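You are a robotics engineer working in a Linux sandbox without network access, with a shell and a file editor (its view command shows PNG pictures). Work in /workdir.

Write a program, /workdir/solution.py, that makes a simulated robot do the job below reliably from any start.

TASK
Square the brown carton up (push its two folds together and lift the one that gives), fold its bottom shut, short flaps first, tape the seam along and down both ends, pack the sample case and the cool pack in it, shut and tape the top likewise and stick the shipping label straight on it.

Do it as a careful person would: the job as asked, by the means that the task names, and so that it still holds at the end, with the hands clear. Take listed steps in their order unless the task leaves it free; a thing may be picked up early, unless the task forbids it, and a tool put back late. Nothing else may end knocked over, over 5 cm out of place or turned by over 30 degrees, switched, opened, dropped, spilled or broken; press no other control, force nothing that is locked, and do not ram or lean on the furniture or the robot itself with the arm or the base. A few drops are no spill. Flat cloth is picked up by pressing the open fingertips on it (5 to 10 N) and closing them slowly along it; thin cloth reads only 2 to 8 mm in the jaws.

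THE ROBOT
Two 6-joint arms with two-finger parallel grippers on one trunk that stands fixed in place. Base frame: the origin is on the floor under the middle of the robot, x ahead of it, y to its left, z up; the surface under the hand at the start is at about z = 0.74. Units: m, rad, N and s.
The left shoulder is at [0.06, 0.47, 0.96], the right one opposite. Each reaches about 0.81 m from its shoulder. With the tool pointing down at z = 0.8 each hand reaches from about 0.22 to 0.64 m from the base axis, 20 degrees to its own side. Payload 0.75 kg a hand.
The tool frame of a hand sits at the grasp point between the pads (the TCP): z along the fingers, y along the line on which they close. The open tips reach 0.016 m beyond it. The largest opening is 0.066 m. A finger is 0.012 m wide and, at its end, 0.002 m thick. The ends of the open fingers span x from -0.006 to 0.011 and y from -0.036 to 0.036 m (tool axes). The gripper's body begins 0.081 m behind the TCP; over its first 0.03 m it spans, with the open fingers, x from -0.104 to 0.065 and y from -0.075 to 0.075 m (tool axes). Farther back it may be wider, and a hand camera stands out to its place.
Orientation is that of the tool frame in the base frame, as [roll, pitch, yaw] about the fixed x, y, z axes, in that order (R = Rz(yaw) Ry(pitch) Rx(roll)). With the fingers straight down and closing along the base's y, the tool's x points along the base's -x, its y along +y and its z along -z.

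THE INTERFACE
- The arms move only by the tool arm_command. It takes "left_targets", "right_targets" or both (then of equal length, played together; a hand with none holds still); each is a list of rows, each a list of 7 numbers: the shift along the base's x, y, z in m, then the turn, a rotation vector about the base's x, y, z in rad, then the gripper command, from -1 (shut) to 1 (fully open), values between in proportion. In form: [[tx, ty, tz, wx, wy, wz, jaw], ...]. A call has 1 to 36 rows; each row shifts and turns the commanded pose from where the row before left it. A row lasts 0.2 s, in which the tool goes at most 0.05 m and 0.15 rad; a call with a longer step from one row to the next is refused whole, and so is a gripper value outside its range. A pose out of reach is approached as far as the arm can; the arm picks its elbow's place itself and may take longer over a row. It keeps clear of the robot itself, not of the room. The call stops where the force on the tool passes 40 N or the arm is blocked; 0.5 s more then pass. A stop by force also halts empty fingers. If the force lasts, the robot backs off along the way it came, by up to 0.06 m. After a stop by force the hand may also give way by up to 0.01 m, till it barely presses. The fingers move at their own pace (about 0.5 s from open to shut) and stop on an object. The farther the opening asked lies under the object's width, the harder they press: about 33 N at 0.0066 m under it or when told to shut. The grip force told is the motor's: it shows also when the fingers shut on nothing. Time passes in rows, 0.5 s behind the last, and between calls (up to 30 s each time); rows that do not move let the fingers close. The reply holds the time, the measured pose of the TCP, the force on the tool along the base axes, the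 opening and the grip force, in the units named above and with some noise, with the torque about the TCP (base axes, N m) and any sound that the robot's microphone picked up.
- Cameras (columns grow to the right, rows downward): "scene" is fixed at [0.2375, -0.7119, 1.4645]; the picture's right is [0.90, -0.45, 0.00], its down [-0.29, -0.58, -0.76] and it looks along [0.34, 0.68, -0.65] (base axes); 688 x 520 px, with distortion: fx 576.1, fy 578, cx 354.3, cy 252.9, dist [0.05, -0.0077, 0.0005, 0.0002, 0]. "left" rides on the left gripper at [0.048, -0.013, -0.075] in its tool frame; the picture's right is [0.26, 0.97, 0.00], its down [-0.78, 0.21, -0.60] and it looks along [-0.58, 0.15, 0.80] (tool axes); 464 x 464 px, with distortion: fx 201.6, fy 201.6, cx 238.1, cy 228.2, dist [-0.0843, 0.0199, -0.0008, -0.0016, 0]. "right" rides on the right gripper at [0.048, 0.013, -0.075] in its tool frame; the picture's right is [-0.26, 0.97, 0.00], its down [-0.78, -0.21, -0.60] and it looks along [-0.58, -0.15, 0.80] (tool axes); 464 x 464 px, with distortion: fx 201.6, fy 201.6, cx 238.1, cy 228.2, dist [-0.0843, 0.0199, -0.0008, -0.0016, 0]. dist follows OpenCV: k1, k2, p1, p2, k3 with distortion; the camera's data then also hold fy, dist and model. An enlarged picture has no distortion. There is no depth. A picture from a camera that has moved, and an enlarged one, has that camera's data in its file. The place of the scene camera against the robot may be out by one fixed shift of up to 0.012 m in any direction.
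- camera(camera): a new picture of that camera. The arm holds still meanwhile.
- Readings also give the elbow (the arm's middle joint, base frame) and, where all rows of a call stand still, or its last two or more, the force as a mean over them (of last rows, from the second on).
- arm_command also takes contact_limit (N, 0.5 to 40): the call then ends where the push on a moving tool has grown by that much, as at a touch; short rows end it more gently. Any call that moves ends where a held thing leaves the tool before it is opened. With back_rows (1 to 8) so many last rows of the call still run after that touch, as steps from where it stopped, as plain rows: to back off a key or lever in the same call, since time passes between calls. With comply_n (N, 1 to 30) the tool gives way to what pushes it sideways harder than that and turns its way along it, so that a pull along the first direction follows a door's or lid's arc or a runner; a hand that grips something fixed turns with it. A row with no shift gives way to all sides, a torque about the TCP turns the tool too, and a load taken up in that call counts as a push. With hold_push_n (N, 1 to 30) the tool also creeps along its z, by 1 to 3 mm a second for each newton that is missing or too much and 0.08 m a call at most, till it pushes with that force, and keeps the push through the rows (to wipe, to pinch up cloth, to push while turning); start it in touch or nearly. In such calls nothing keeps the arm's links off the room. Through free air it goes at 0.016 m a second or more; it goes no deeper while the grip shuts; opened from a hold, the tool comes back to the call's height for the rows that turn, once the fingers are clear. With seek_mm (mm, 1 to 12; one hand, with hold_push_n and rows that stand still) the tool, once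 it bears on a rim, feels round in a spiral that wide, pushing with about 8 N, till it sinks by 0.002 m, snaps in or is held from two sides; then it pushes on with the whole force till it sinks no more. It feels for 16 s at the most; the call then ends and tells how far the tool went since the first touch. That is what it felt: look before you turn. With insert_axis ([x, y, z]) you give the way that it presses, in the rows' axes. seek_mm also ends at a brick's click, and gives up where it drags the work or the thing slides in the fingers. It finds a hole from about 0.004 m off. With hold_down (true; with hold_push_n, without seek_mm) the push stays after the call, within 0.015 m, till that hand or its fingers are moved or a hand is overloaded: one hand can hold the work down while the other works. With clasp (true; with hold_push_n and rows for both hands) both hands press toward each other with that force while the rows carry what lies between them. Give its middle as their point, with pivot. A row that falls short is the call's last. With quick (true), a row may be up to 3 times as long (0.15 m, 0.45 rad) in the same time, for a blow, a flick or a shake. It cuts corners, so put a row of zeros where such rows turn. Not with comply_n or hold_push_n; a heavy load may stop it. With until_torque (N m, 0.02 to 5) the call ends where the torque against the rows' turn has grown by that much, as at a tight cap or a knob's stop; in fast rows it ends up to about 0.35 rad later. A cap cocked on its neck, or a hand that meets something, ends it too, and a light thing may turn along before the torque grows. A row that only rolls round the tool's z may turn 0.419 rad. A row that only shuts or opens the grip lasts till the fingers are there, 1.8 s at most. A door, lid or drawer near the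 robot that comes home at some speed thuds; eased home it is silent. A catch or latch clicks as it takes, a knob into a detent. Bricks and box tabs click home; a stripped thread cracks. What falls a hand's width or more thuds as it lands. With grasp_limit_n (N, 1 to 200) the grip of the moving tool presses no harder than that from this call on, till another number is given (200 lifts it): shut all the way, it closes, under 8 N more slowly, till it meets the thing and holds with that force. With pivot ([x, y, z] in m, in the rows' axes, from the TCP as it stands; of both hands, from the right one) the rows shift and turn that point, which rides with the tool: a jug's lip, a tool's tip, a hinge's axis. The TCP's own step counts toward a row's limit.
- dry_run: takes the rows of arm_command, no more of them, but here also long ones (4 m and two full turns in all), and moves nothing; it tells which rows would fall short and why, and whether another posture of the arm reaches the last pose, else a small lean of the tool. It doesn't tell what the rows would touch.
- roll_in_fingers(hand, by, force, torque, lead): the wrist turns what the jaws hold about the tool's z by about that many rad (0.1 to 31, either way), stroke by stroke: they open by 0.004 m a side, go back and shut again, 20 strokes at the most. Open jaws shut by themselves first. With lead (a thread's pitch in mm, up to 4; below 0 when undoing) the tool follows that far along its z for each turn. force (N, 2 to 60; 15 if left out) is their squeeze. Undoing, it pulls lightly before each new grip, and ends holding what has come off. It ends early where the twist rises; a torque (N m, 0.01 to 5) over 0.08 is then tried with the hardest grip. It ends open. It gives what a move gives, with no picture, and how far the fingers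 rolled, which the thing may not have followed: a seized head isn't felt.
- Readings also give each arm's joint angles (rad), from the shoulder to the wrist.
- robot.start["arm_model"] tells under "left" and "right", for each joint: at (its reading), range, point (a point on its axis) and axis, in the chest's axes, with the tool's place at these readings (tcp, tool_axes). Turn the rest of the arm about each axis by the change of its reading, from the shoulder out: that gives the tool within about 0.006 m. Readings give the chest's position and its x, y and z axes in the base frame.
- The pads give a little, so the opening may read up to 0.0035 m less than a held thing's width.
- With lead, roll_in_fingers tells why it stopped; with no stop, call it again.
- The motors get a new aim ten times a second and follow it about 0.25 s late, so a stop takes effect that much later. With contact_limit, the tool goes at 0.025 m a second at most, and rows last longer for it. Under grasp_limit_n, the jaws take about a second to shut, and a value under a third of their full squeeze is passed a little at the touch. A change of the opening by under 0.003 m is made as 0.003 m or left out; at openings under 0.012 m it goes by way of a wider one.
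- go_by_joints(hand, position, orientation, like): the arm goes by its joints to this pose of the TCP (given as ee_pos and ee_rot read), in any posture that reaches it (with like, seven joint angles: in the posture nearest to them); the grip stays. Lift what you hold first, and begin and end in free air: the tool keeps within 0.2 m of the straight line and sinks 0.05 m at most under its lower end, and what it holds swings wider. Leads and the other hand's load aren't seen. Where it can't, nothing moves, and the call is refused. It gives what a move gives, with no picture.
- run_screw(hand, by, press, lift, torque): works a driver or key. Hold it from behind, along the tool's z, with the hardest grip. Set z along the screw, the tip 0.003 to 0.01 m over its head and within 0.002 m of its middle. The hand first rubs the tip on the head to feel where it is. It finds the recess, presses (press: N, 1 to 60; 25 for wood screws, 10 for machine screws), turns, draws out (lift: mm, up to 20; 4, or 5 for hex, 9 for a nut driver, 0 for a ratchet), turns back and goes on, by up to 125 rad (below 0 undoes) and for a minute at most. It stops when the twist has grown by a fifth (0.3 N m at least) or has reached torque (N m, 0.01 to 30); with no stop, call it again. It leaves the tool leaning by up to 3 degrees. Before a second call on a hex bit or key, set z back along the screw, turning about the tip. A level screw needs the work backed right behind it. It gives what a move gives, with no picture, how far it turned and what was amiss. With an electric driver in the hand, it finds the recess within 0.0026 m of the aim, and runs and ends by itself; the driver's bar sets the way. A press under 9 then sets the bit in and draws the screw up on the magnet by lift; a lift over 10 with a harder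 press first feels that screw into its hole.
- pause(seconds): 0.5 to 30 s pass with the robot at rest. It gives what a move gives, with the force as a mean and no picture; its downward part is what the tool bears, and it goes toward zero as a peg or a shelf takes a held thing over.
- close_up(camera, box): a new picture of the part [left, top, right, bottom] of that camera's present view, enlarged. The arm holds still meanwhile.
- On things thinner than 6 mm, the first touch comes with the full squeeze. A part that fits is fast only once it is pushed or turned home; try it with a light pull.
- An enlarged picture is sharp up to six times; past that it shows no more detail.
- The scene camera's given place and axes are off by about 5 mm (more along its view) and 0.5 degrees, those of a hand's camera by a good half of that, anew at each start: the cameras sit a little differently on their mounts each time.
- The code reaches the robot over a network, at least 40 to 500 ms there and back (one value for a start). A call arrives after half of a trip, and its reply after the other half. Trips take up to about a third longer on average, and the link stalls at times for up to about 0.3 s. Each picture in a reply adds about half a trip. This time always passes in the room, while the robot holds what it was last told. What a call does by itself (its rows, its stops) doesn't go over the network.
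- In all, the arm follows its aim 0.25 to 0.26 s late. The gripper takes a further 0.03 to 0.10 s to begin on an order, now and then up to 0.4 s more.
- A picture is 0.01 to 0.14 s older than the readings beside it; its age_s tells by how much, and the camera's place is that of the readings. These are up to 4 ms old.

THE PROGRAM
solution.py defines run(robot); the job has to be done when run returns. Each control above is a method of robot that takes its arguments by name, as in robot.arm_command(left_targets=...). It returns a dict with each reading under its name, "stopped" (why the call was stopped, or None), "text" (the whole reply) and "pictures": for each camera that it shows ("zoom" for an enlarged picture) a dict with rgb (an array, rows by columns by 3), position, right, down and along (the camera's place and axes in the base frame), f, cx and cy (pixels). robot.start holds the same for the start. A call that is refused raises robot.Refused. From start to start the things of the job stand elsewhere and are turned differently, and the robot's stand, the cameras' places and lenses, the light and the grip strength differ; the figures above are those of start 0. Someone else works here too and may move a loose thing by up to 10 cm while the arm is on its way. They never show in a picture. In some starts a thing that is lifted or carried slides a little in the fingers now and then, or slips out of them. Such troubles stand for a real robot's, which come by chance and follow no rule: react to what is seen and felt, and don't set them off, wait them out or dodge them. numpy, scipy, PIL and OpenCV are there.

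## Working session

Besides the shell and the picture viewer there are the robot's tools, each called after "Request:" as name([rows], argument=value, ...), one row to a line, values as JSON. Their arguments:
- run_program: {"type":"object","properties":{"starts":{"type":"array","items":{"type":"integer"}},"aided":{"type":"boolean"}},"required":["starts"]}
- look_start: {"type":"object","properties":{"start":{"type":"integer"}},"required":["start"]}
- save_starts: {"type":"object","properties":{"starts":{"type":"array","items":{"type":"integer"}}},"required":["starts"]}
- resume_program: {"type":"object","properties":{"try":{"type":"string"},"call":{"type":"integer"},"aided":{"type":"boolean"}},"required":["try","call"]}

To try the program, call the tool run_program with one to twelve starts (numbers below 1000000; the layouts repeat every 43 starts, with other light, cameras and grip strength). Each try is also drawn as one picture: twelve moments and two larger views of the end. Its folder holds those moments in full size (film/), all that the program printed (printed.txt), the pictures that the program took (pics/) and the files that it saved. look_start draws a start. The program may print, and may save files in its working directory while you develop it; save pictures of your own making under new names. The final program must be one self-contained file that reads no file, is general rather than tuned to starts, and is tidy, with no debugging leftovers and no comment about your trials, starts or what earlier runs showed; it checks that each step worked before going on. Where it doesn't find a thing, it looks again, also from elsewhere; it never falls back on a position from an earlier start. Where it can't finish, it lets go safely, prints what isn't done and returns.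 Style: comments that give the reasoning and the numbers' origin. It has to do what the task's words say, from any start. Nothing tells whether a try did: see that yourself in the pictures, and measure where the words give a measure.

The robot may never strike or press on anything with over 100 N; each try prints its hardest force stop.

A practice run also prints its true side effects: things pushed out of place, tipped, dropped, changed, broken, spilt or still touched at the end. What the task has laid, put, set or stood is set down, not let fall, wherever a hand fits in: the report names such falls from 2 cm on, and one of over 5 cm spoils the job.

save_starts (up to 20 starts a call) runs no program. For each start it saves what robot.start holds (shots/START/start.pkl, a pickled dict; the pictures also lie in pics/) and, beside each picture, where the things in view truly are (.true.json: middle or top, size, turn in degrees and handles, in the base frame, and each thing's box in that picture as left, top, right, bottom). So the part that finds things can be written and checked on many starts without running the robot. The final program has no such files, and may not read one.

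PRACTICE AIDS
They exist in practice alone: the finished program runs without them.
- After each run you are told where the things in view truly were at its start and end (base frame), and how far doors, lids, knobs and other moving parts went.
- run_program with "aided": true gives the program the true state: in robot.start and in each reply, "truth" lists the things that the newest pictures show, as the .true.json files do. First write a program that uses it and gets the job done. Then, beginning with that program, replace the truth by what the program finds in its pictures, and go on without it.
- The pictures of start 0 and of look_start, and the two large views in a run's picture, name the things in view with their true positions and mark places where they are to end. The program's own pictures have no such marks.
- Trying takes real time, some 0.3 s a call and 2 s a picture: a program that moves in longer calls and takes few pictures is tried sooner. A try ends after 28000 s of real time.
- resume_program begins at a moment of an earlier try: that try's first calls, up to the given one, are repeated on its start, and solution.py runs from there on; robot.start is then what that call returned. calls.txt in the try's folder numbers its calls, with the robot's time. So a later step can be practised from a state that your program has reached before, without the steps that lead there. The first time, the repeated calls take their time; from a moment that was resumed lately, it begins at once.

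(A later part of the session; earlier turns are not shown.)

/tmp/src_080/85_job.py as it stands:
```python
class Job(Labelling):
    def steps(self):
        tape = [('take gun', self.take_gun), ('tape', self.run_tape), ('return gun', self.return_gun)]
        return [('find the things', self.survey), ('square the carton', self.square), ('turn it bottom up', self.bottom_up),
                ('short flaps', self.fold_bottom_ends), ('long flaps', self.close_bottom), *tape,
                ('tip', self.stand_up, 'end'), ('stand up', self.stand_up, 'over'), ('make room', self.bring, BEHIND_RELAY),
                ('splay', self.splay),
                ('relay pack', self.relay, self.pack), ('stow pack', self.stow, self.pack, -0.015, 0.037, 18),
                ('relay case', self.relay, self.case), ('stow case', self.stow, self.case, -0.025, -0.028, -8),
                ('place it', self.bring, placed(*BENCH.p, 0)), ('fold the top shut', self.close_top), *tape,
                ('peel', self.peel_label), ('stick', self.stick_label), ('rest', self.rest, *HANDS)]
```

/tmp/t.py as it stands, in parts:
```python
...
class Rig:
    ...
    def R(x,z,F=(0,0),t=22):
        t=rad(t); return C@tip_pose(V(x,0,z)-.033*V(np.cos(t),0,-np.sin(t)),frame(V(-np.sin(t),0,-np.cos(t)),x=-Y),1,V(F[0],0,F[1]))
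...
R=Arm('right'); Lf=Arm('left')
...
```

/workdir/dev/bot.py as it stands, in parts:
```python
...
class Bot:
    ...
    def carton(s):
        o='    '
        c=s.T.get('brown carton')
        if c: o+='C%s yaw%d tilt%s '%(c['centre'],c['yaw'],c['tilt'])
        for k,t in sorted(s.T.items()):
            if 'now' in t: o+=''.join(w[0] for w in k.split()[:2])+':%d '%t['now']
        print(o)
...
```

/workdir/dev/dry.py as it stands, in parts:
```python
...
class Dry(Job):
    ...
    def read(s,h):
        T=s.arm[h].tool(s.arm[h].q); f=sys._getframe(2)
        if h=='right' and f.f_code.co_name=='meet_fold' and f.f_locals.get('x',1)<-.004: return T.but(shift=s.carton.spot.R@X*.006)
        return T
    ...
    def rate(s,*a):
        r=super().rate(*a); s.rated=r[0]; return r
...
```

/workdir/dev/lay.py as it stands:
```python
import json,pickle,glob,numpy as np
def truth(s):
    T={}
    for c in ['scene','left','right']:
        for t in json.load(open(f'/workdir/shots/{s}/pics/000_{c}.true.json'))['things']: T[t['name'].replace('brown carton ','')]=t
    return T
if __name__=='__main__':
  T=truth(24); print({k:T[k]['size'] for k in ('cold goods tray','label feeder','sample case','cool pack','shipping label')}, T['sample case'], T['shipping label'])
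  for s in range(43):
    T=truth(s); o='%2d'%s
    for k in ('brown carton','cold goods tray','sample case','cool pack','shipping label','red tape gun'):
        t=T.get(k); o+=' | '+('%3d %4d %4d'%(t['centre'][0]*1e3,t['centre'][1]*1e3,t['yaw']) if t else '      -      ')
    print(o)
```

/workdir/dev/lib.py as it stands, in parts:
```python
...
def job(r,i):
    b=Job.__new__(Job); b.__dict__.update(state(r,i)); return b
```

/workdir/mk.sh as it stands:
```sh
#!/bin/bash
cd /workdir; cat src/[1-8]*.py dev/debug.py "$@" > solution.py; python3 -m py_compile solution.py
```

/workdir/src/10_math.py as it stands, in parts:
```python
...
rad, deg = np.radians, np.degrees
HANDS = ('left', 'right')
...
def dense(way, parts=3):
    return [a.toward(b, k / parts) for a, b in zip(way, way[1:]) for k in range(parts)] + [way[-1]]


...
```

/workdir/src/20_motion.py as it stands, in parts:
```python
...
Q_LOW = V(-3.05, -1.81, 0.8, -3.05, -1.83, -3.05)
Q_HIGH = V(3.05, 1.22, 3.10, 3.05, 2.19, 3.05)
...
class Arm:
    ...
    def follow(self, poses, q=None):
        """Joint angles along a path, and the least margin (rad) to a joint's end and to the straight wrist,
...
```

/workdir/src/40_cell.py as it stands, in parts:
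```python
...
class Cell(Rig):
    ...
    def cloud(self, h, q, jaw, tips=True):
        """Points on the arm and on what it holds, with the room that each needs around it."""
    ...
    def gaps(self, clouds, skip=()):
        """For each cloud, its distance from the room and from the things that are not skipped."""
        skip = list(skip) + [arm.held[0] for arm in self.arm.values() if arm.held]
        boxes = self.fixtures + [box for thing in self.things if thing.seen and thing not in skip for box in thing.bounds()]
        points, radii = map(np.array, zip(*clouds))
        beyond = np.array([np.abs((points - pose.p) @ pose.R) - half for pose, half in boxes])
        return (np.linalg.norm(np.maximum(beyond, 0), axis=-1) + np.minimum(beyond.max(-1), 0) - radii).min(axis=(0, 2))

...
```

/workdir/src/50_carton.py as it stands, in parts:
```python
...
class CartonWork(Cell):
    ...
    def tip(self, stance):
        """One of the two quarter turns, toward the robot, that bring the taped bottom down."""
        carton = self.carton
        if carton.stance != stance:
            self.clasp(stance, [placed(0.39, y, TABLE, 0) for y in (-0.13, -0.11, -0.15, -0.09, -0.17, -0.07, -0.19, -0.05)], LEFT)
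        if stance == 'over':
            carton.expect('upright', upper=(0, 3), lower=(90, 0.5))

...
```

```bash
cd /workdir && cat src/60_flaps.py src/65_packing.py
```

```text
# ---------------------------------------------------------------- folding the flaps
# Poses are in the axes of the carton's rim. A flap springs back by four tenths of the angle that it was folded to.

LONG_FLAP = dict(left=LEFT, right=RIGHT)


def on_flap(flap, angle, radius, R, force=0, gap=0, aside=ZERO, face=1):
    """Shut fingertips on the outer (1) or inner face of a flap that is folded in by an angle, at a radius from its hinge."""
    n, a = OUTWARD[flap], rad(angle)
    hinge = n * REACH[flap] - BOARD * Z * (flap in (NEAR, FAR)) + aside
    along, out = Z * np.cos(a) - n * np.sin(a), face * (n * np.cos(a) + Z * np.sin(a))
    return touching(hinge + radius * along + out * (BOARD / 2 + gap), out, R, SHUT, -force * out)


def folding_force(angle):
    """A crease resists with up to 0.3 N m."""
    return np.interp(angle, (-20, 10, 40, 100, 137), (1, 2, 3.5, 5, 7))


def astride(flap, choice, angle, gap=0):
    """The open hand astride a short wall, the inner finger on its flap. Turned this way, the gripper stays outside
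    the long flaps. At 128 degrees, shutting the jaws to 30 mm folds the flap on to 148."""
    tilt, side = choice
    R = lean(np.interp(angle, (40, 110), (42, tilt)), 180 * (flap == FAR)) @ rz(side * SQUARE)
    pose = on_flap(flap, angle, np.interp(angle, (85, 128), (0.045, 0.05)), R, folding_force(angle) * (not gap), gap)
    return pose.but(shift=-0.033 * R[:, 1] * np.sign(R[2, 1]), jaw=OPEN)


def on_near_flap(azimuth, angle, gap=0):
    """The sample case stops this flap at 116 degrees."""
    angle = min(angle, 116)
    return on_flap(NEAR, angle, 0.045, lean(48, azimuth, -1), folding_force(angle) * (not gap), gap, 0.02 * Y)


def on_far_flap(tilt, angle, gap=0):
    R = lean(np.interp(angle, (0, 70), (tilt, 15)), 90) @ rz(-SQUARE)
    return on_flap(FAR, angle, 0.045, R, folding_force(angle) * (not gap), gap)


def on_long_flap(h, azimuth, angle, gap=0):
    R = lean(np.interp(angle, (-35, 90), (55, 40)), azimuth)
    return on_flap(LONG_FLAP[h], angle, np.interp(angle, (0, 90), (0.062, 0.05)), R, folding_force(angle) * (not gap), gap, -0.01 * X)


class FlapWork(CartonWork):

    def on_rim(self, **ways):
        return {h: [self.carton.rim @ pose for pose in way] for h, way in ways.items()}

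    def splay(self):
        """Bend the long flaps outward: the gripper is wider than the room between them."""
        carton = self.carton
        if carton.upper[LEFT:].max() < -15:
            return

        def inside(h, R, angle, radius, force=0, gap=0):
            return on_flap(LONG_FLAP[h], -angle, radius, R, force, gap, -0.045 * X, face=-1)

        def way(h, R):
            start = -carton.upper[LONG_FLAP[h]]
            return [inside(h, R, start, 0.06, 0, 0.022).but(shift=0.06 * Z)] + [
                inside(h, R, *s) for s in ((start, 0.06, 0, 0.022), (start / 2 + 10, 0.06, 1, 0.008), (30, 0.058, 2), (50, 0.055, 2),
                                           (68, 0.055, 3), (50, 0.06), (35, 0.07, 0, 0.005), (25, 0.14))]

        leans = dict(left=[(36, -65), (42, -65), (36, -50), (26, -65), (32, -90)], right=[(30, 90), (36, 75)])
        chosen = self.approach(carton, lambda: carton.rim, **{h: {c: way(h, lean(*c)) for c in leans[h]} for h in HANDS})
        ways = self.on_rim(**{h: way(h, lean(*chosen[h])) for h in HANDS})
        self.settle({h: ways[h][:2] for h in HANDS}, step=0.012)
        self.move({h: ways[h][2:6] for h in HANDS}, step=0.008)
        self.pause(6)
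        self.move({h: ways[h][6:] for h in HANDS}, step=0.015)
        carton.expect(upper=((*carton.upper[:LEFT], -32, -32), (3, 3, 15, 15)))
        self.find(carton)
        if carton.upper[LEFT:].max() > -15:
            raise Trouble('a long flap has not been bent outward')

    def fold_short_flaps(self, on, choices, aside, last):
        """Both at once, so that the pushes cancel, and as deep as they go, so that they stay nearly shut.
        Tells the ways off them."""
        carton = self.carton
        angles = (10, 25, 40, 55, 70, 85, 100, 115, last - 5, last)
        chosen = self.approach(carton, lambda: carton.rim, **{h: {
            c: [on[h](c, 0, 0.022).but(shift=aside[h]), on[h](c, 0, 0.022)] + [on[h](c, a) for a in angles[::3]] for c in choices[h]}
            for h in HANDS})
        self.settle(self.on_rim(**{h: [on[h](chosen[h], 0, 0.022)] for h in HANDS}))
        self.bear(self.on_rim(**{h: [on[h](chosen[h], a) for a in angles] for h in HANDS}), 5)
        return self.on_rim(**{h: [on[h](chosen[h], *s) for s in ((100, 0.001), (80, 0.01), (70, 0.03), (75, 0.09))] for h in HANDS})

    def fold_bottom_ends(self):
        """The long flaps pass over a short one only if that stays within 8 degrees of shut."""
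        carton = self.carton
        self.bring(self.on_table(ASKEW), 0.025, 15)
        leaving = self.fold_short_flaps(dict(left=partial(astride, NEAR), right=partial(astride, FAR)),
                                        {h: list(product((26, 30), (1, -1))) for h in HANDS},
                                        dict(left=V(-0.02, 0, 0.04), right=V(0.02, 0, 0.04)), 128)
        deepest = {h: self.goal(h) for h in HANDS}
        self.move({h: [pose.but(jaw=jaw_for(width), push=-4 * Z) for width in (0.055, 0.045, 0.036, 0.029)]
                   for h, pose in deepest.items()}, grasp_limit_n=14)
        self.pause(15)
        self.move({h: pose.but(push=ZERO) for h, pose in deepest.items()}, grasp_limit_n=200)
        self.move(leaving, step=0.012)
        carton.expect(corner=(90, 3), upper=((86, 86, 0, 0), (8, 8, 3, 3)))
        self.find(carton)
        if carton.upper[:LEFT].min() < 79:
            raise Trouble('a short flap stands open')

    def fold_long_flaps(self, hands, press):
        """Fold them shut and keep pressing on them. The hand that is not named holds the carton meanwhile."""
        carton = self.carton

        def way(h, azimuth):
            start = carton.upper[LONG_FLAP[h]]
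            return [on_long_flap(h, azimuth, start, 0.05).but(shift=0.04 * Z), on_long_flap(h, azimuth, start, 0.02)] + [
                on_long_flap(h, azimuth, angle) for angle in np.linspace(start + 12, 88, 7)]

        azimuths = dict(left=(-75, -60), right=(90, 75))
        chosen = self.approach(carton, lambda: carton.rim, **{h: {a: way(h, a) for a in azimuths[h]} for h in hands})
        ways = self.on_rim(**{h: way(h, chosen[h]) for h in hands})
        self.settle({h: ways[h][1] for h in hands})
        self.bear({h: ways[h][2:] for h in hands}, 4)
        self.move(self.on_rim(**{h: [on_long_flap(h, chosen[h], 90).but(push=-press * Z)] for h in hands}), step=0.005)
        for h in hands:
            if self.read(h).p[2] > self.goal(h).p[2] + 0.012:
                raise Trouble('the %s long flap does not shut' % h)
            carton.x[4 + LONG_FLAP[h]] = SQUARE

    def close_bottom(self):
        self.bring(self.on_table(BENCH))
        self.fold_long_flaps(HANDS, 8)
        self.leave_long_flaps()

    def close_top(self):
        """The near flap does not go deep enough to stay shut, so the left hand stays on it, and holds the carton by it."""
        carton = self.carton
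        self.bring(self.on_table(placed(*BENCH.p, 0)))
        if carton.upper[:LEFT].min() > 79:      # an earlier attempt got as far as that
            self.fold_long_flaps(HANDS, 8)
            return self.leave_long_flaps()
        self.splay()
        leaving = self.fold_short_flaps(dict(left=on_near_flap, right=on_far_flap), dict(left=(-18, -26, -35), right=(25, 32, 40)),
                                        dict(left=V(-0.02, 0.02, 0.04), right=V(0.005, -0.06, 0.04)), 140)
        self.move(dict(left=self.goal('left').but(push=-18 * Z)), step=0.005)
        self.pause(15)
        self.move(dict(right=leaving['right']), step=0.012)
        carton.expect(upper=((110, 84, *carton.upper[LEFT:]), (5, 5, 5, 5)))
        self.fold_long_flaps(['right'], 15)
        self.move(dict(left=leaving['left']), step=0.012)
        self.fold_long_flaps(['left'], 8)
        self.leave_long_flaps()

    def leave_long_flaps(self):
        carton = self.carton
        self.pause(10)
        self.move(self.on_rim(**{h: [on_long_flap(h, 82 * -self.arm[h].side, *s) for s in ((70, 0.001), (50, 0.001), (35, 0.06))]
                                 for h in HANDS}), step=0.012)
        carton.expect(corner=(90, 1), upper=((86, 86, 50, 50), (2, 2, 15, 15)))
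        self.find(carton)
        if carton.upper[LEFT:].min() < 30:
            raise Trouble('a long flap stands open')


# ---------------------------------------------------------------- packing

# The left hand cannot reach into the carton and the right one not the tray, so things change hands on the table here.
RELAY = placed(0.275, -0.11, TABLE, -SQUARE)
BEHIND_RELAY = placed(0.47, -0.135, TABLE, 0)
FLOOR = HEIGHT - 0.0065         # below the rim
ITEM_SLIP = (0.006, 0.0005, 0.006, 0.01, 0.15, 0.01)


def takes(grasp):
    """The ways down to an item, either way round."""
    return {turn: [take.but(shift=0.08 * Z), take] for turn in (0, np.pi) for take in [placed(0, 0, 0, turn) @ grasp.but(jaw=OPEN)]}


class Packing(FlapWork):

    def open_top(self):
        self.bring(BEHIND_RELAY, 0.02, 6)
        self.splay()

    def to_relay(self, item):
        return [self.on_table(RELAY, 0.025).but(shift=(item.half[2] + z) * Z) for z in (0.06, 0.02, 0)]

    def pick(self, h, item, grasps, way):
        """Take an item by one of the grasps that can then take it along the way."""
        options = {(k, turn): (take, [pose @ grasp for pose in way]) for k, grasp in enumerate(grasps) for turn, take in takes(grasp).items()}
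        k, turn = self.fetch(h, item, options)
        take = takes(grasps[k])[turn][1]
        self.settle({h: item.pose @ take.but(shift=0.04 * Z)})
        self.confirm(item, (h, 'scene'))
        take = item.pose @ take
        self.ease(h, take)
        self.grip(h, SHUT, 20)
        self.check_grip(h, item)
        self.hold(h, item, grasps[k].but(jaw=SHUT))
        self.move({h: take.but(shift=0.035 * Z, jaw=SHUT)}, step=0.015)

    def put(self, h, way, opening=0.066):
        """Set down what the hand holds, along a way given as poses of the item."""
        item, grasp = self.arm[h].held
        self.travel(h, way[0] @ grasp, self.rate(h, [pose @ grasp for pose in way], [self.carton])[1])
        self.measure_held(h, ITEM_SLIP)
        grasp = self.arm[h].held[1]
        self.settle({h: [pose @ grasp for pose in way[:-1]]}, step=0.015)
        self.bear({h: [pose @ grasp for pose in dense(way[-2:])[1:]]}, 2, jam=0.012)
        self.check_grip(h, item)
        self.release(h, opening)
        item.put(way[-1])
        item.x[3] = way[-1].p[2] - item.half[2]
        self.move({h: [pose @ grasp.but(jaw=jaw_for(opening)) for pose in way[-2::-1]]}, step=0.02)

    def put_items_down(self):
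        for h, arm in self.arm.items():
            if arm.held and isinstance(arm.held[0], Item):
                self.put(h, self.to_relay(arm.held[0]))

    def packed(self, item):
        return np.abs(self.carton.rim.inv() @ item.pose.p)[:2].max() < 0.06

    def stow(self, item, x, y, roll):
        """The fingers are thick, so the hand leans away from the wall that the item goes next to."""
        carton, grasp = self.carton, Pose((item.half[2] - 0.002) * Z, lean(0, 0, -1))
        self.put_items_down()
        self.rest(*HANDS)
        self.find(item)
        if not self.packed(item):
            self.bring(self.on_table(BEHIND_RELAY, 0.22), 0.015, 8)
            room = max(self.rate('right', [item.pose @ pose for pose in take], [item])[0] for take in takes(grasp).values())
            if room < 0.12 and norm(item.pose.p - self.to_relay(item)[-1].p) > 0.02:
                slanted = [Pose((item.half[2] - 0.008) * Z, lean(tilt, 0, side)) for side in (-1, 1) for tilt in (25, 35, 45)]
                self.pick('left', item, slanted, self.to_relay(item))
                self.put('left', self.to_relay(item))
                self.rest('left')
            self.find(carton)
            low = item.half[2] + item.half[1] * abs(np.sin(rad(roll))) - FLOOR
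            way = [carton.rim @ Pose(V(x, y, low + z), rx(rad(roll)))
                   for y, z, roll in ((-0.02, 0.18, max(12, roll)), (y, 0.045, roll), (y, 0, roll))]
            self.pick('right', item, [grasp], way)
            self.put('right', way, 0.06)
            item.x[3] = carton.rim.p[2] - FLOOR
            if not self.look(item, ('right',)) or not self.packed(item):
                raise Trouble('the %s is not seen in the carton' % item.name)
        self.things.remove(item)
```

```bash
cd /workdir && cat src/70_tape.py
```

```text
# ---------------------------------------------------------------- taping
# The gun stands on its edge in the plane of the seam and is drawn toward the robot: up the far wall, along the top,
# down the near wall. Its slope is the angle by which the handle leans from the upright toward the robot.

# Whenever it slips, its weight swings it the same way out of its plane, so it is taken askew the other way.
GUN_PLANE = lean(0, 0, -1)
GUN_GRASP = Pose(V(-0.040, -0.017, -0.003), GUN_PLANE @ ry(rad(9)), SHUT)
# How far it may slip in the fingers (tool axes): anyhow, and at work, where it keeps to its plane.
GUN_SLIP = (0.005, 0.0005, 0.003, 0.02, 0.1, 0.12)
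GUN_CREEP = (0.005, 0.0005, 0.001, 0.01, 0.006, 0.12)
ROLLER = 0.0124
WALL = LENGTH / 2 + BOARD + ROLLER      # where the roller's axis is when it touches a short wall
TOP = BOARD / 2 + ROLLER                # and when it touches the shut long flaps
# The gun's slope at each short wall. With less, the shoulder cannot lift it at the far one, and the blade scrapes the near one.
SLOPE = {FAR: 0, NEAR: 55}
DROP = 0.044            # how far down the short walls the roller goes; the tape reaches 1 cm farther, as in the leaflet


def standing_up(lying, turn):
    """Poses that stand the gun on its edge while its nose rests on the table; lifted flat, it pivots in the fingers.
    It keeps leaning to its plate, to land on that if it slips. A turn about the nose keeps the wrist off its limit."""
    nose, roller = Gun.roller - 0.029 * Z, drum(*Gun.roller[:2], 0.012, -0.029, 0.026)
    poses = [Pose(lying @ nose - R @ nose, R) for f in np.linspace(0, 1, 7)
             for R in [lying.R @ rz(rad(turn * f)) @ ry(rad(40 * f)) @ rx(rad(72 * f))]]
    return [pose.but(shift=(TABLE - (pose @ roller)[:, 2].min()) * Z) for pose in poses]


def gun_ways(lying, grasp):
    return {turn: [pose @ grasp for pose in poses + [poses[-1].but(shift=0.1 * Z)]]
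            for turn in (0, -15, -30, -45, -60) for poses in [standing_up(lying, turn)]}


class Taping(Packing):
    gun_place = None        # where the gun belongs, while it is away from there
    bias = ZERO             # where the roller is reckoned to be less where it is, in the axes of the rim

    def hold_gun(self, grasp, lifted):
        self.hold('right', self.gun, grasp, 3.0 if lifted else 2.0, 0.03 * X if lifted else grasp.p, Gun.roller)

    def take_gun(self):
        gun, take = self.gun, GUN_GRASP.but(jaw=jaw_for(0.05))
        turn = self.approach(gun, lambda: gun.pose, ('right', 'scene'), bend=1, right={
            turn: [take.but(shift=0.1 * Z), take] + [gun.pose.inv() @ pose for pose in way[::2] + way[-1:]]
            for turn, way in gun_ways(gun.pose, GUN_GRASP).items()})['right']
        self.settle(dict(right=gun.pose @ take.but(shift=0.05 * Z)))
        self.confirm(gun, ('right', 'scene'))
        self.ease('right', gun.pose @ take)
        self.grip('right', SHUT)
        self.check_grip('right', gun)
        self.gun_place, way = self.gun_place or gun.pose, gun_ways(gun.pose, GUN_GRASP)[turn]
        self.hold_gun(GUN_GRASP, False)
        self.move(dict(right=way[:-1]), step=0.02, turn=0.08)
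        self.hold_gun(GUN_GRASP, True)
        self.move(dict(right=way[-2].but(shift=0.04 * Z)))
        self.check_gun(GUN_SLIP)

    def check_gun(self, spread):
        if not self.measure_held('right', spread) or abs(rotvec(GUN_PLANE.T @ self.arm['right'].held[1].R)[1]) > rad(16):
            raise Trouble('the tape gun has slipped out of its plane')

    def return_gun(self):
        gun, arm = self.gun, self.arm['right']
        if self.gun_place and not arm.held:
            self.find(gun)
            if apart(gun.pose, self.gun_place) > 0.035:
                self.take_gun()
        if self.gun_place and arm.held:
            rated = {turn: self.rate('right', way[::-2]) for turn, way in gun_ways(self.gun_place, arm.held[1]).items()}
            turn = max(rated, key=lambda turn: min(rated[turn][0], 0.15))
            self.travel('right', gun_ways(self.gun_place, arm.held[1])[turn][-1], rated[turn][1])
            self.measure_held('right', GUN_SLIP)
            way = gun_ways(self.gun_place, arm.held[1])[turn][-2::-1]
            self.settle(dict(right=way[0].but(shift=0.02 * Z)))
            self.move(dict(right=way[0]), step=0.005)
            self.hold_gun(arm.held[1], False)
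            self.move(dict(right=way[1:]), step=0.02, turn=0.08)
            # Relieved of its weight it comes straight in the fingers again, so it is looked at anew and slid home.
            self.measure_held('right', GUN_SLIP)
            self.settle(dict(right=self.gun_place @ arm.held[1]), 0.004, step=0.01, turn=0.06)
            self.release('right', 0.055)
            gun.put(self.gun_place)
            self.move(dict(right=self.goal('right').but(shift=0.1 * Z)))
            self.find(gun, ('right', 'scene'))
            if apart(gun.pose, self.gun_place) > 0.035:
                raise Trouble('the tape gun is not back in its place')
        self.gun_place = None

    def gun_at(self, x, z, slope, push=(0, 0), twist=0):
        """The tool's pose for the roller's axis at (x, z) from the rim, twisted on about the grip by some degrees.
        A gun that has slipped out of its plane is turned back into it as far as the wrist allows."""
        arm, rim = self.arm['right'], self.carton.rim
        seam = placed(*(rim @ (V(x, 0, z) + self.bias)), np.clip(rim.yaw, rad(-5), 0))
        gun, slip = seam.R @ ry(-rad(slope)) @ np.column_stack([-Z, X, -Y]), rotvec(arm.held[1].R @ GUN_PLANE.T)
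        for share in (1, 0.66, 0.33, 0):
            R = gun @ rot(slip * V(share, share, 1)) @ GUN_PLANE
            pose = Pose(seam.p - R @ (arm.held[1].inv() @ Gun.roller), rot(seam.R @ Y * rad(twist)) @ R, SHUT,
                        seam.R @ V(push[0], 0, push[1]))
            if arm.follow([pose], arm.q)[1] > 0.04:
                break
        return pose

    def wall_force(self, wall, idle):
        """How hard the roller presses on a short wall, from the wrist's torque and the roller's lever below the grip."""
        arm = self.arm['right']
        return OUTWARD[wall][0] * (idle - self.twist('right')) / -(self.gun_at(0, 0, SLOPE[wall]).R @ arm.point)[2]

    def find_wall(self, wall, z):
        """Bring the roller up to a short wall, see how the gun has yielded, and reckon from where the roller is then.
        A weak grip may yield all the way without the touch showing. Tells the idle torque."""
        end, arm, torques = OUTWARD[wall][0], self.arm['right'], []
        self.settle(dict(right=self.gun_at(end * (WALL + 0.015), z, SLOPE[wall])), step=0.008)
        for gap in np.arange(0.012, -0.013, -0.003):
            self.move(dict(right=self.gun_at(end * (WALL + gap), z, SLOPE[wall])))
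            torques.append(self.twist('right'))
            if self.wall_force(wall, np.median(torques)) > 0.9:
                break
        self.check_gun(GUN_CREEP)
        self.bias = V((self.carton.rim.inv() @ self.read('right') @ arm.point)[0] - end * WALL, *self.bias[1:])
        return np.median(torques)

    def roll_on_wall(self, wall, heights):
        """Press the roller on a short wall and roll through the heights. The tape takes from 4 N on, and the handle
        gives in the fingers by up to 25 degrees, so the hand twists on until the roller presses with 5 N. The soft arm
        is kept in its place meanwhile, and with it the roller. Tells the least force, and the last twist and shift."""
        end, idle, twist, shift, forces, paying_out = OUTWARD[wall][0], self.find_wall(wall, heights[0]), 0, ZERO, [], False
        for z in heights:
            for push in [5] * 2 if forces else [2, 4] + [5] * 10:
                pose = self.gun_at(end * WALL, z, SLOPE[wall], (-end * push, 0), end * twist)
                self.move(dict(right=pose.but(shift=shift)), step=0.005, turn=0.06)
                shift = np.clip(shift + 0.7 * (pose.p - self.read('right').p), -0.012, 0.012)
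                force, paying_out = self.wall_force(wall, idle), paying_out or self.heard('rip')
                if force > 4.9 or twist >= 28:
                    break
                if force < 1.5 and twist > 7:
                    raise Trouble('the roller has come off the wall')
                twist += 1.5 if push < 5 or forces else 3
            forces.append(force)
        if not paying_out:
            raise Trouble('no tape is heard coming off the roll')
        return min(forces), end * twist, shift

    def roll_on_top(self, stops, level):
        """A millimetre makes 2 N here, so the level is taken from where the hand comes to rest. The push bends
        the arm 4 mm to the right."""
        for last, x in zip(stops[:1] + stops, stops):
            pose = self.gun_at(x, level, 3, (0, -10)).but(shift=0.004 * Y)
            self.move(dict(right=pose), step=0.008)
            level += self.read('right').p[2] - pose.p[2]
            if abs(level - TOP) > 0.012 or last - x > 0.025 and not self.heard('rip'):
                raise Trouble('the roller lays no tape on the seam')
        return level

    def run_tape(self):
        carton, at = self.carton, self.gun_at
        tilt = 48 if carton.stance == 'legs' else 42

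        def straddle(z, force=0, back=0):
            return carton.rim @ tip_at(V(-0.078, 0, z + 0.006 * np.sin(rad(tilt))), lean(tilt, -28), OPEN, V(back, 0, -force))

        def beside(z, force=0, y=0.05):
            return carton.rim @ tip_at(V(0.02, y, z + 0.0045), lean(48, -75, -1), SHUT, -force * Z)

        def go(step, **ways):
            self.move(ways, step=step, turn=0.06)

        # With a finger on each, the left hand holds the long flaps shut and the carton in its place.
        self.approach(carton, lambda: carton.rim, ('scene', 'left'), left={0: [carton.rim.inv() @ straddle(z) for z in (0.1, 0)]})
        self.settle(dict(left=straddle(0.055)))
        go(0.005, left=[straddle(z, force) for z, force in ((0.025, 3), (0.012, 6), (0.003, 8), (0.002, 14))])
        if self.read('left').p[2] > self.goal('left').p[2] + 0.008:
            raise Trouble('the long flaps do not shut')
        carton.expect(upper=(90, 1))
        self.confirm(carton, ('scene', 'left'))
        go(0.005, left=self.goal('left').but(push=carton.rim.R @ V(3, 0, -14)))

        # The hanging gun sags by 4 mm less than the arm's model says, and it swings some 5 mm to the left on the far wall.
        self.bias = V(0, -0.005, -0.004)
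        way = [at(0.145, -0.04, 0).but(shift=-0.1 * Y), at(0.14, -0.05, 0), at(WALL, -0.05, 0, twist=20), at(WALL, 0, 0, twist=20),
               at(0.1, TOP, 0), at(-0.1, TOP, 3), at(-0.13, TOP, 55), at(-0.125, -0.06, 55, twist=-20), at(-WALL, -0.06, 28)]
        self.travel('right', way[0], self.rate('right', way, [carton])[1])
        self.settle(dict(right=at(0.142, -DROP, 0)), step=0.015)
        self.check_gun(GUN_SLIP)
        far, _, _ = self.roll_on_wall(FAR, np.linspace(-DROP, -0.006, 4))

        # The roller cannot climb round an edge under load, so it is lifted round.
        go(0.005, right=[at(WALL, -0.003, 0), at(WALL, TOP + 0.008, 0)], left=self.goal('left').but(push=-14 * Z))
        self.check_gun(GUN_SLIP)
        self.bias = self.bias * V(1, 0, 1)
        self.settle(dict(right=at(0.093, TOP + 0.008, 0)))
        level = self.roll_on_top((0.093, 0.093, 0.09, 0.06, 0.03, 0, -0.035), TOP)

        # The tape holds the flaps now; the left hand makes way and holds the carton from the side.
        self.move(dict(left=[straddle(0.002), straddle(0.04), straddle(0.08).but(shift=0.14 * Y, jaw=SHUT)]))
        way = [beside(0.08, y=0.13), beside(0.02), beside(0)]
        self.travel('left', way[0], self.rate('left', way, [carton])[1])
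        self.settle(dict(left=way[1]))
        go(0.005, left=[beside(0.002), beside(0.002, 16)])
        level = self.roll_on_top((-0.07, -0.097), level)
        go(0.005, right=[at(-0.097, level, 3), at(-0.102, level + 0.006, 3)])
        self.bias = self.bias + (level - TOP) * Z
        go(0.03, right=[at(-0.115, TOP + 0.008, 35), at(-0.133, TOP, 55)])
        self.check_gun(GUN_CREEP)
        near, twist, shift = self.roll_on_wall(NEAR, np.linspace(-0.012, -DROP, 4))

        # Raising the handle brings the blade against the wall.
        for slope in (42, 36, 30, 25, 20):
            go(0.03, right=at(-WALL, -DROP, slope, (3, 0), twist + 2).but(shift=shift))
            if self.heard('snap'):
                break
        go(0.015, right=at(-0.15, -0.05, 30))
        if min(far, near) < 4.2:
            raise Trouble('the tape has not been pressed on the end walls')

    def tape_seam(self):
        if self.arm['right'].held:      # a run that went wrong may have wrenched it in the fingers
            self.return_gun()
        self.bring(self.on_table(BENCH), 0.018, 6)
        self.take_gun()
        self.run_tape()
        self.let_go()
        # Without tape the long flaps spring back to 50 degrees.
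        self.carton.expect(upper=(90, (0.5, 0.5, 10, 10)))
        self.find(self.carton, ('scene', 'left'))
        if self.carton.upper[LEFT:].min() < 70:
            raise Trouble('the tape does not hold the flaps')
        self.carton.expect(upper=(90, 0.5))
```

```bash
cd /workdir && cat src/75_label.py src/85_job.py src/90_run.py; grep -h -A2 "^== [78] " runs/09[12]*/log.txt runs/08[89]*/log.txt | grep approach | sort | uniq -c
```

```text
# ---------------------------------------------------------------- the label

LABEL_CORNER = V(-0.049, 0.038, 0)
# Lengthwise on the left long flap, as the leaflet shows it, in the axes of the rim.
LABEL_PLACE = placed(0, 0.02, BOARD / 2, 0)
PEELING = ((-0.005, 0.012), (-0.015, 0.03), (-0.03, 0.07), (-0.04, 0.11))
# The far end droops and lands first; drawing back as the hand sinks lays the rest without a buckle.
LAYING = ((0.013, 0.1), (0.013, 0.055), (0.012, 0.036), (0.005, 0.025), (0.001, 0.014))
# How it hangs from its corner, from where it would be if it were stiff.
DROOP = Pose(V(-0.006, 0.001, -0.015), rz(rad(2.7)) @ ry(rad(16)) @ rx(rad(14)))


def label_pinch(pitch, azimuth):
    """The left fingers above and below the label's near left corner, which overhangs the feeder."""
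    return Pose(LABEL_CORNER, lean(90 - pitch, azimuth) @ rz(SQUARE), SHUT)


def peeling(pitch, azimuth):
    """The way to the label's corner and up with it, in its axes."""
    pinch = label_pinch(pitch, azimuth).but(jaw=jaw_for(0.03))
    back = pinch.but(shift=-0.04 * pinch.R[:, 2])
    return [back.but(shift=0.06 * Z), back, pinch] + [pinch.but(shift=V(x, 0, z), jaw=SHUT) for x, z in PEELING]


def dab(x, z, force=0):
    return LABEL_PLACE @ tip_at(V(x, 0, z + 0.002), lean(30, 90), SHUT, -force * Z)


class Labelling(Taping):
    peeled_by = None        # the left hand's way, while it holds the label
    label_laid = label_pressed = False

    def see_label(self, expected, spread, views):
        """Where the label is, if it shows near its expected pose; spread is in its own axes."""
        fit = Fit(lambda d: self.label.shape_at(expected @ nudged(d)), np.zeros(6), spread, views)
        return expected @ nudged(fit.x) if fit.share > Label.least_share and fit.met > 20 else None

    def laying(self, grasp):
        return [self.carton.rim @ LABEL_PLACE @ grasp.but(shift=V(x, 0, z)) for x, z in LAYING]

    def peel_label(self):
        label = self.label
        pitch, azimuth = self.fetch('left', label, {(p, a): (peeling(p, a), self.laying(label_pinch(4, a)))
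                                                    for a in (-75, -60, -45, -30) for p in (10, 16, 22)})
        self.settle(dict(left=label.pose @ peeling(pitch, azimuth)[1]))
        self.confirm(label, ('scene', 'left'))
        self.peeled_by = [label.pose @ pose for pose in peeling(pitch, azimuth)]
        self.settle(dict(left=self.peeled_by[2]), step=0.01)
        self.grip('left', SHUT, 20)
        self.hold('left', Label(label.name), label_pinch(4, azimuth), 0, point=LABEL_CORNER)
        self.move(dict(left=self.peeled_by[3:]), step=0.006)

    def put_label_back(self):
        held = self.arm['left'].held
        if held and isinstance(held[0], Label):
            way = self.peeled_by[::-1]
            self.travel('left', way[0])
            self.move(dict(left=way[:-2]), step=0.006)
            self.release('left', 0.03)
            self.move(dict(left=way[-2:]), step=0.01)

    def lay_label(self):
        """The right hand pins the label's far end before the left one lets go."""
        carton, (_, grasp) = self.carton, self.arm['left'].held
        way = self.laying(grasp)
        self.travel('left', way[0], self.rate('left', way, [carton])[1])
        self.confirm(carton, ('scene', 'right'))
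        self.settle(dict(left=self.laying(grasp)[1]))
        views, hanging = [self.view(name) for name in ('scene', 'right')], self.read('left') @ grasp.inv() @ DROOP
        seen = self.see_label(hanging, [0.008] * 3 + [0.15, 0.15, 0.2], views)
        if seen:        # it may have turned about the pinch
            grasp = Pose(grasp.p, rz(hanging.yaw - seen.yaw) @ grasp.R, SHUT)
            self.settle(dict(left=self.laying(grasp)[1]))
        elif self.see_label(self.label.pose, [0.005] * 3 + [0.02] * 3, views):
            self.release('left', 0.03)
            raise Trouble('the label has not come off its feeder')
        self.move(dict(left=self.laying(grasp)[2:]), step=0.004)
        way = [carton.rim @ pose for pose in (dab(0.045, 0.06), dab(0.045, 0))]
        self.travel('right', way[0], self.rate('right', way, [carton])[1])
        self.settle(dict(right=way[1].but(shift=0.015 * Z)))
        self.move(dict(right=[way[1], way[1].but(push=-6 * Z)]), step=0.005)
        self.release('left', 0.012)
        self.label_laid, pose = True, self.goal('left')
        self.move(dict(left=[pose.but(shift=-0.05 * pose.R[:, 2]), pose.but(shift=0.05 * Z - 0.1 * pose.R[:, 2])]), step=0.008)
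        self.move(dict(right=[way[1], way[0]]), step=0.008)

    def press_label(self):
        """Stroking would drag the carton along, so the label is dabbed down strip by strip."""
        carton = self.carton
        self.approach(carton, lambda: carton.rim, right={0: [dab(0.045, 0.06), dab(0.045, 0), dab(-0.05, 0)]})
        self.settle(dict(right=carton.rim @ dab(0.03, 0.012)))
        way = [dab(x, z, force) for x in np.linspace(0.03, -0.05, 6) for z, force in ((0.008, 0), (0, 0), (0, 6), (0, 0), (0.008, 0))]
        self.move(dict(right=[carton.rim @ pose for pose in way + [dab(-0.05, 0.08)]]), step=0.008)
        self.label_pressed = True

    def check_label(self):
        self.rest(*HANDS)
        self.find(self.carton)
        place, spread = self.carton.rim @ LABEL_PLACE, (0.015, 0.015, 0.001, 0.01, 0.01, 0.2)
        seen = self.see_label(place, spread, [self.view(name) for name in CAMERAS])
        for h in HANDS:
            if not seen:
                view = self.view_from_elsewhere(h, place.p, 0.25)
                seen = view and self.see_label(place, spread, [view])
                self.rest(h)
        if not seen or abs(wrap(seen.yaw - place.yaw)) > rad(6):
            raise Trouble('the label is not seen lying straight on the carton')

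    def label_carton(self):
        if not self.label_laid:
            self.find(self.carton)
            if not self.arm['left'].held:
                self.peel_label()
            self.lay_label()
        if not self.label_pressed:
            self.press_label()
        self.check_label()
# ---------------------------------------------------------------- the job

class Job(Labelling):

    def steps(self):
        """Each step begins by seeing how things stand, so it can be taken again if it goes wrong."""
        return [('find the things', self.survey),
                ('square the carton up', self.square),
                ('turn it bottom up', self.bottom_up),
                ("fold the bottom's short flaps", self.fold_bottom_ends),
                ("fold the bottom's long flaps", self.close_bottom),
                ('tape the bottom', self.tape_seam),
                ('lay the tape gun aside', self.return_gun),
                ('tip the carton on its end', partial(self.tip, 'end')),
                ('stand it upright', partial(self.tip, 'over')),
                ('open its top wide', self.open_top),
                ('pack the cool pack', partial(self.stow, self.pack, -0.015, 0.037, 18)),
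                ('pack the sample case', partial(self.stow, self.case, -0.025, -0.028, -8)),
                ('fold the top shut', self.close_top),
                ('tape the top', self.tape_seam),
                ('put the tape gun back', self.return_gun),
                ('stick the label on', self.label_carton),
                ('take the hands away', partial(self.rest, *HANDS))]

    def recover(self):
        with suppress(Trouble):
            self.let_go()
            if self.carton.seen:
                self.take_stock()

    def attempt(self, what, step):
        for _ in range(4):
            try:
                step()
                return True
            except Trouble as trouble:
                print('Could not %s: %s.' % (what, trouble))
                self.recover()
        return False

    def give_up(self):
        for step in (self.put_items_down, self.put_label_back, self.return_gun, self.let_go):
            with suppress(Trouble):
                step()


def run(robot):
    cv2.setNumThreads(1)
    job, undone = Job(robot), []
    steps = job.steps()
    for k, (what, step) in enumerate(steps):
        if not job.attempt(what, step):
            undone.append(what)
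            # The work can go on with the gun out of its place, as long as it is out of the hand.
            if step != job.return_gun or job.arm['right'].held:
                job.give_up()
                undone += [what for what, _ in steps[k + 1:]]
                break
    print('Not done: %s.' % '; '.join(undone) if undone else 'The carton is packed, taped and labelled.')
      1   approach {'l': (0, 10), 'r': (0, 5)}
      1   approach {'l': (0, 15), 'r': (0, 12)}
      1   approach {'l': (0, 15), 'r': (0, 25)}
      1   approach {'l': (0, 16), 'r': (0, 12)}
      1   approach {'l': (0, 17), 'r': (0, 25)}
      3   approach {'l': (0, 18), 'r': (0, 25)}
      1   approach {'l': (0, 19), 'r': (0, 25)}
      1   approach {'l': (0, 20), 'r': (0, 16)}
      1   approach {'l': (0, 20), 'r': (0, 25)}
      2   approach {'l': (0, 24), 'r': (0, 25)}
      1   approach {'l': (0, 3), 'r': (0, 23)}
      1   approach {'l': (0, 4), 'r': (0, 23)}
      1   approach {'l': (0, 9), 'r': (0, 25)}
```

```bash
cd /workdir && cat > /tmp/a.py <<'E'
exec(open('/workdir/dev/lib.py').read())
class Stop(Exception): pass
for r in ('092_start1096','092_start1075','092_start1083','092_start1104','092_start1112'):
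    o=r[-4:]
    for x,y in ((.39,-.13),(.39,-.11),(.39,-.09),(.375,-.13),(.375,-.11)):
        b=job(r,8); b.carton.x[:3]=x,y,0
        def approach(thing,origin,**ways):
            raise Stop([int(100*b.rate(h,[origin()@p for p in ways[h][0]],[thing])[0]) for h in HANDS])
        b.approach=approach
        try: b.tip('over')
        except Stop as e: o+=' | %s %s'%((x,y),e)
    print(o)
E
OMP_NUM_THREADS=1 python3 /tmp/a.py
```

```text
1096 | (0.39, -0.13) [3, 23] | (0.39, -0.11) [3, 23] | (0.39, -0.09) [4, 23] | (0.375, -0.13) [3, 23] | (0.375, -0.11) [3, 23]
1075 | (0.39, -0.13) [15, 12] | (0.39, -0.11) [15, 12] | (0.39, -0.09) [15, 12] | (0.375, -0.13) [15, 12] | (0.375, -0.11) [15, 12]
1083 | (0.39, -0.13) [24, 25] | (0.39, -0.11) [24, 25] | (0.39, -0.09) [24, 25] | (0.375, -0.13) [24, 25] | (0.375, -0.11) [24, 25]
1104 | (0.39, -0.13) [4, 23] | (0.39, -0.11) [4, 23] | (0.39, -0.09) [4, 23] | (0.375, -0.13) [4, 23] | (0.375, -0.11) [4, 23]
1112 | (0.39, -0.13) [19, 25] | (0.39, -0.11) [19, 25] | (0.39, -0.09) [10, 23] | (0.375, -0.13) [19, 25] | (0.375, -0.11) [19, 25]
```

```bash
cd /workdir && cat > /tmp/a.py <<'E'
exec(open('/workdir/dev/lib.py').read())
class Stop(Exception): pass
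for r in ('092_start1096','092_start1104','092_start1083'):
    b=job(r,8); b.carton.x[:3]=.39,-.13,0; R=b.rate; n=[0]
    def rate(h,way,skip=(),bend=None):
        m,q=R(h,way,skip,bend); arm=b.arm[h]
        if h=='left' and n[0]<25:
            qs,mj=arm.follow(dense(way),q); lo=(qs-Q_LOW).min(0); hi=(Q_HIGH-qs).min(0); a=np.abs(qs[:,4]).min()-.15
            gap=b.gaps([b.cloud(h,w,-1,tips=False) for w in qs],skip).min()
            if m>-.1: print(n[0],'m%.2f'%m,'lo',lo.argmin(),'%.2f@%d'%(lo.min(),(qs-Q_LOW).min(1).argmin()),'hi',hi.argmin(),'%.2f'%hi.min(),'straight %.2f gap %.3f'%(a,gap),len(qs))
            n[0]+=1
        return m,q
    b.rate=rate
    def approach(thing,origin,**ways): raise Stop()
    b.approach=approach; print(r,np.round(deg(b.arm['left'].fault[:6]),1))
    try: b.tip('over')
    except Stop: pass
E
OMP_NUM_THREADS=1 python3 /tmp/a.py
```

```text
092_start1096 [ 0.   0.2 -0.1  0.5 -1.7  1.1]
0 m-0.04 lo 2 0.23@6 hi 3 0.19 straight 0.25 gap -0.004 22
1 m-0.08 lo 2 0.22@6 hi 1 0.21 straight 0.18 gap -0.008 22
4 m-0.03 lo 2 0.07@6 hi 1 0.10 straight 0.29 gap -0.003 22
5 m-0.08 lo 2 0.06@6 hi 1 0.09 straight 0.22 gap -0.008 22
8 m-0.08 lo 2 -0.08@6 hi 1 -0.03 straight 0.34 gap -0.004 22
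9 m-0.09 lo 2 -0.09@6 hi 1 -0.04 straight 0.33 gap -0.007 22
092_start1104 [ 0.7  0.   0.1 -1.8 -2.   6.9]
0 m-0.01 lo 2 0.21@6 hi 3 0.17 straight 0.25 gap -0.001 22
1 m0.01 lo 2 0.22@6 hi 1 0.21 straight 0.18 gap 0.001 22
2 m-0.07 lo 2 0.36@6 hi 3 -0.07 straight 0.24 gap 0.001 22
3 m-0.01 lo 2 0.37@6 hi 1 0.32 straight 0.17 gap -0.001 22
5 m0.05 lo 2 0.06@6 hi 1 0.09 straight 0.22 gap 0.005 22
10 m-0.09 lo 2 0.41@6 hi 1 0.26 straight 0.50 gap -0.009 22
11 m-0.07 lo 2 0.42@6 hi 1 0.26 straight 0.42 gap -0.007 22
12 m-0.07 lo 2 0.52@6 hi 3 0.24 straight 0.47 gap -0.007 22
13 m-0.07 lo 2 0.52@6 hi 1 0.34 straight 0.40 gap -0.007 22
15 m-0.10 lo 2 0.33@6 hi 1 0.19 straight 0.45 gap -0.010 22
19 m-0.08 lo 5 0.10@21 hi 1 0.11 straight 0.55 gap -0.008 22
23 m-0.06 lo 2 0.36@6 hi 1 0.34 straight -0.06 gap -0.006 22
092_start1083 [ 0.8  0.3 -0.2 -3.8  1.5 -4.3]
0 m-0.06 lo 2 0.33@6 hi 3 0.10 straight 0.21 gap -0.006 22
1 m0.25 lo 2 0.31@6 hi 1 0.26 straight 0.26 gap 0.025 22
3 m0.17 lo 2 0.45@6 hi 1 0.36 straight 0.25 gap 0.017 22
4 m0.03 lo 2 0.20@6 hi 1 0.16 straight 0.24 gap 0.003 22
5 m0.14 lo 2 0.17@6 hi 1 0.14 straight 0.30 gap 0.029 22
7 m0.00 lo 2 0.59@6 hi 1 0.36 straight 0.22 gap 0.000 22
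8 m0.02 lo 2 0.07@6 hi 1 0.05 straight 0.29 gap 0.002 22
9 m0.03 lo 2 0.05@6 hi 1 0.03 straight 0.30 gap 0.022 22
10 m-0.09 lo 2 0.52@6 hi 1 0.32 straight 0.45 gap -0.009 22
11 m0.10 lo 2 0.50@6 hi 1 0.30 straight 0.50 gap 0.010 22
13 m0.04 lo 2 0.59@6 hi 1 0.38 straight 0.48 gap 0.004 22
15 m0.16 lo 2 0.41@6 hi 1 0.22 straight 0.53 gap 0.016 22
16 m-0.09 lo 2 0.71@6 hi 3 0.09 straight 0.41 gap -0.009 22
17 m-0.04 lo 2 0.69@6 hi 1 0.33 straight 0.47 gap -0.004 22
19 m0.15 lo 5 0.28@21 hi 1 0.15 straight 0.51 gap 0.019 22
23 m-0.02 lo 3 -0.02@13 hi 1 0.36 straight -0.01 gap -0.002 22
```

```bash
cd /workdir && echo "VERBOSE=(1,5,13,15)" > dev/cur.py; ./mk.sh dev/cur.py; python3 -c "import ast;ast.parse(open('solution.py').read())"
```

```text
(no output)
```

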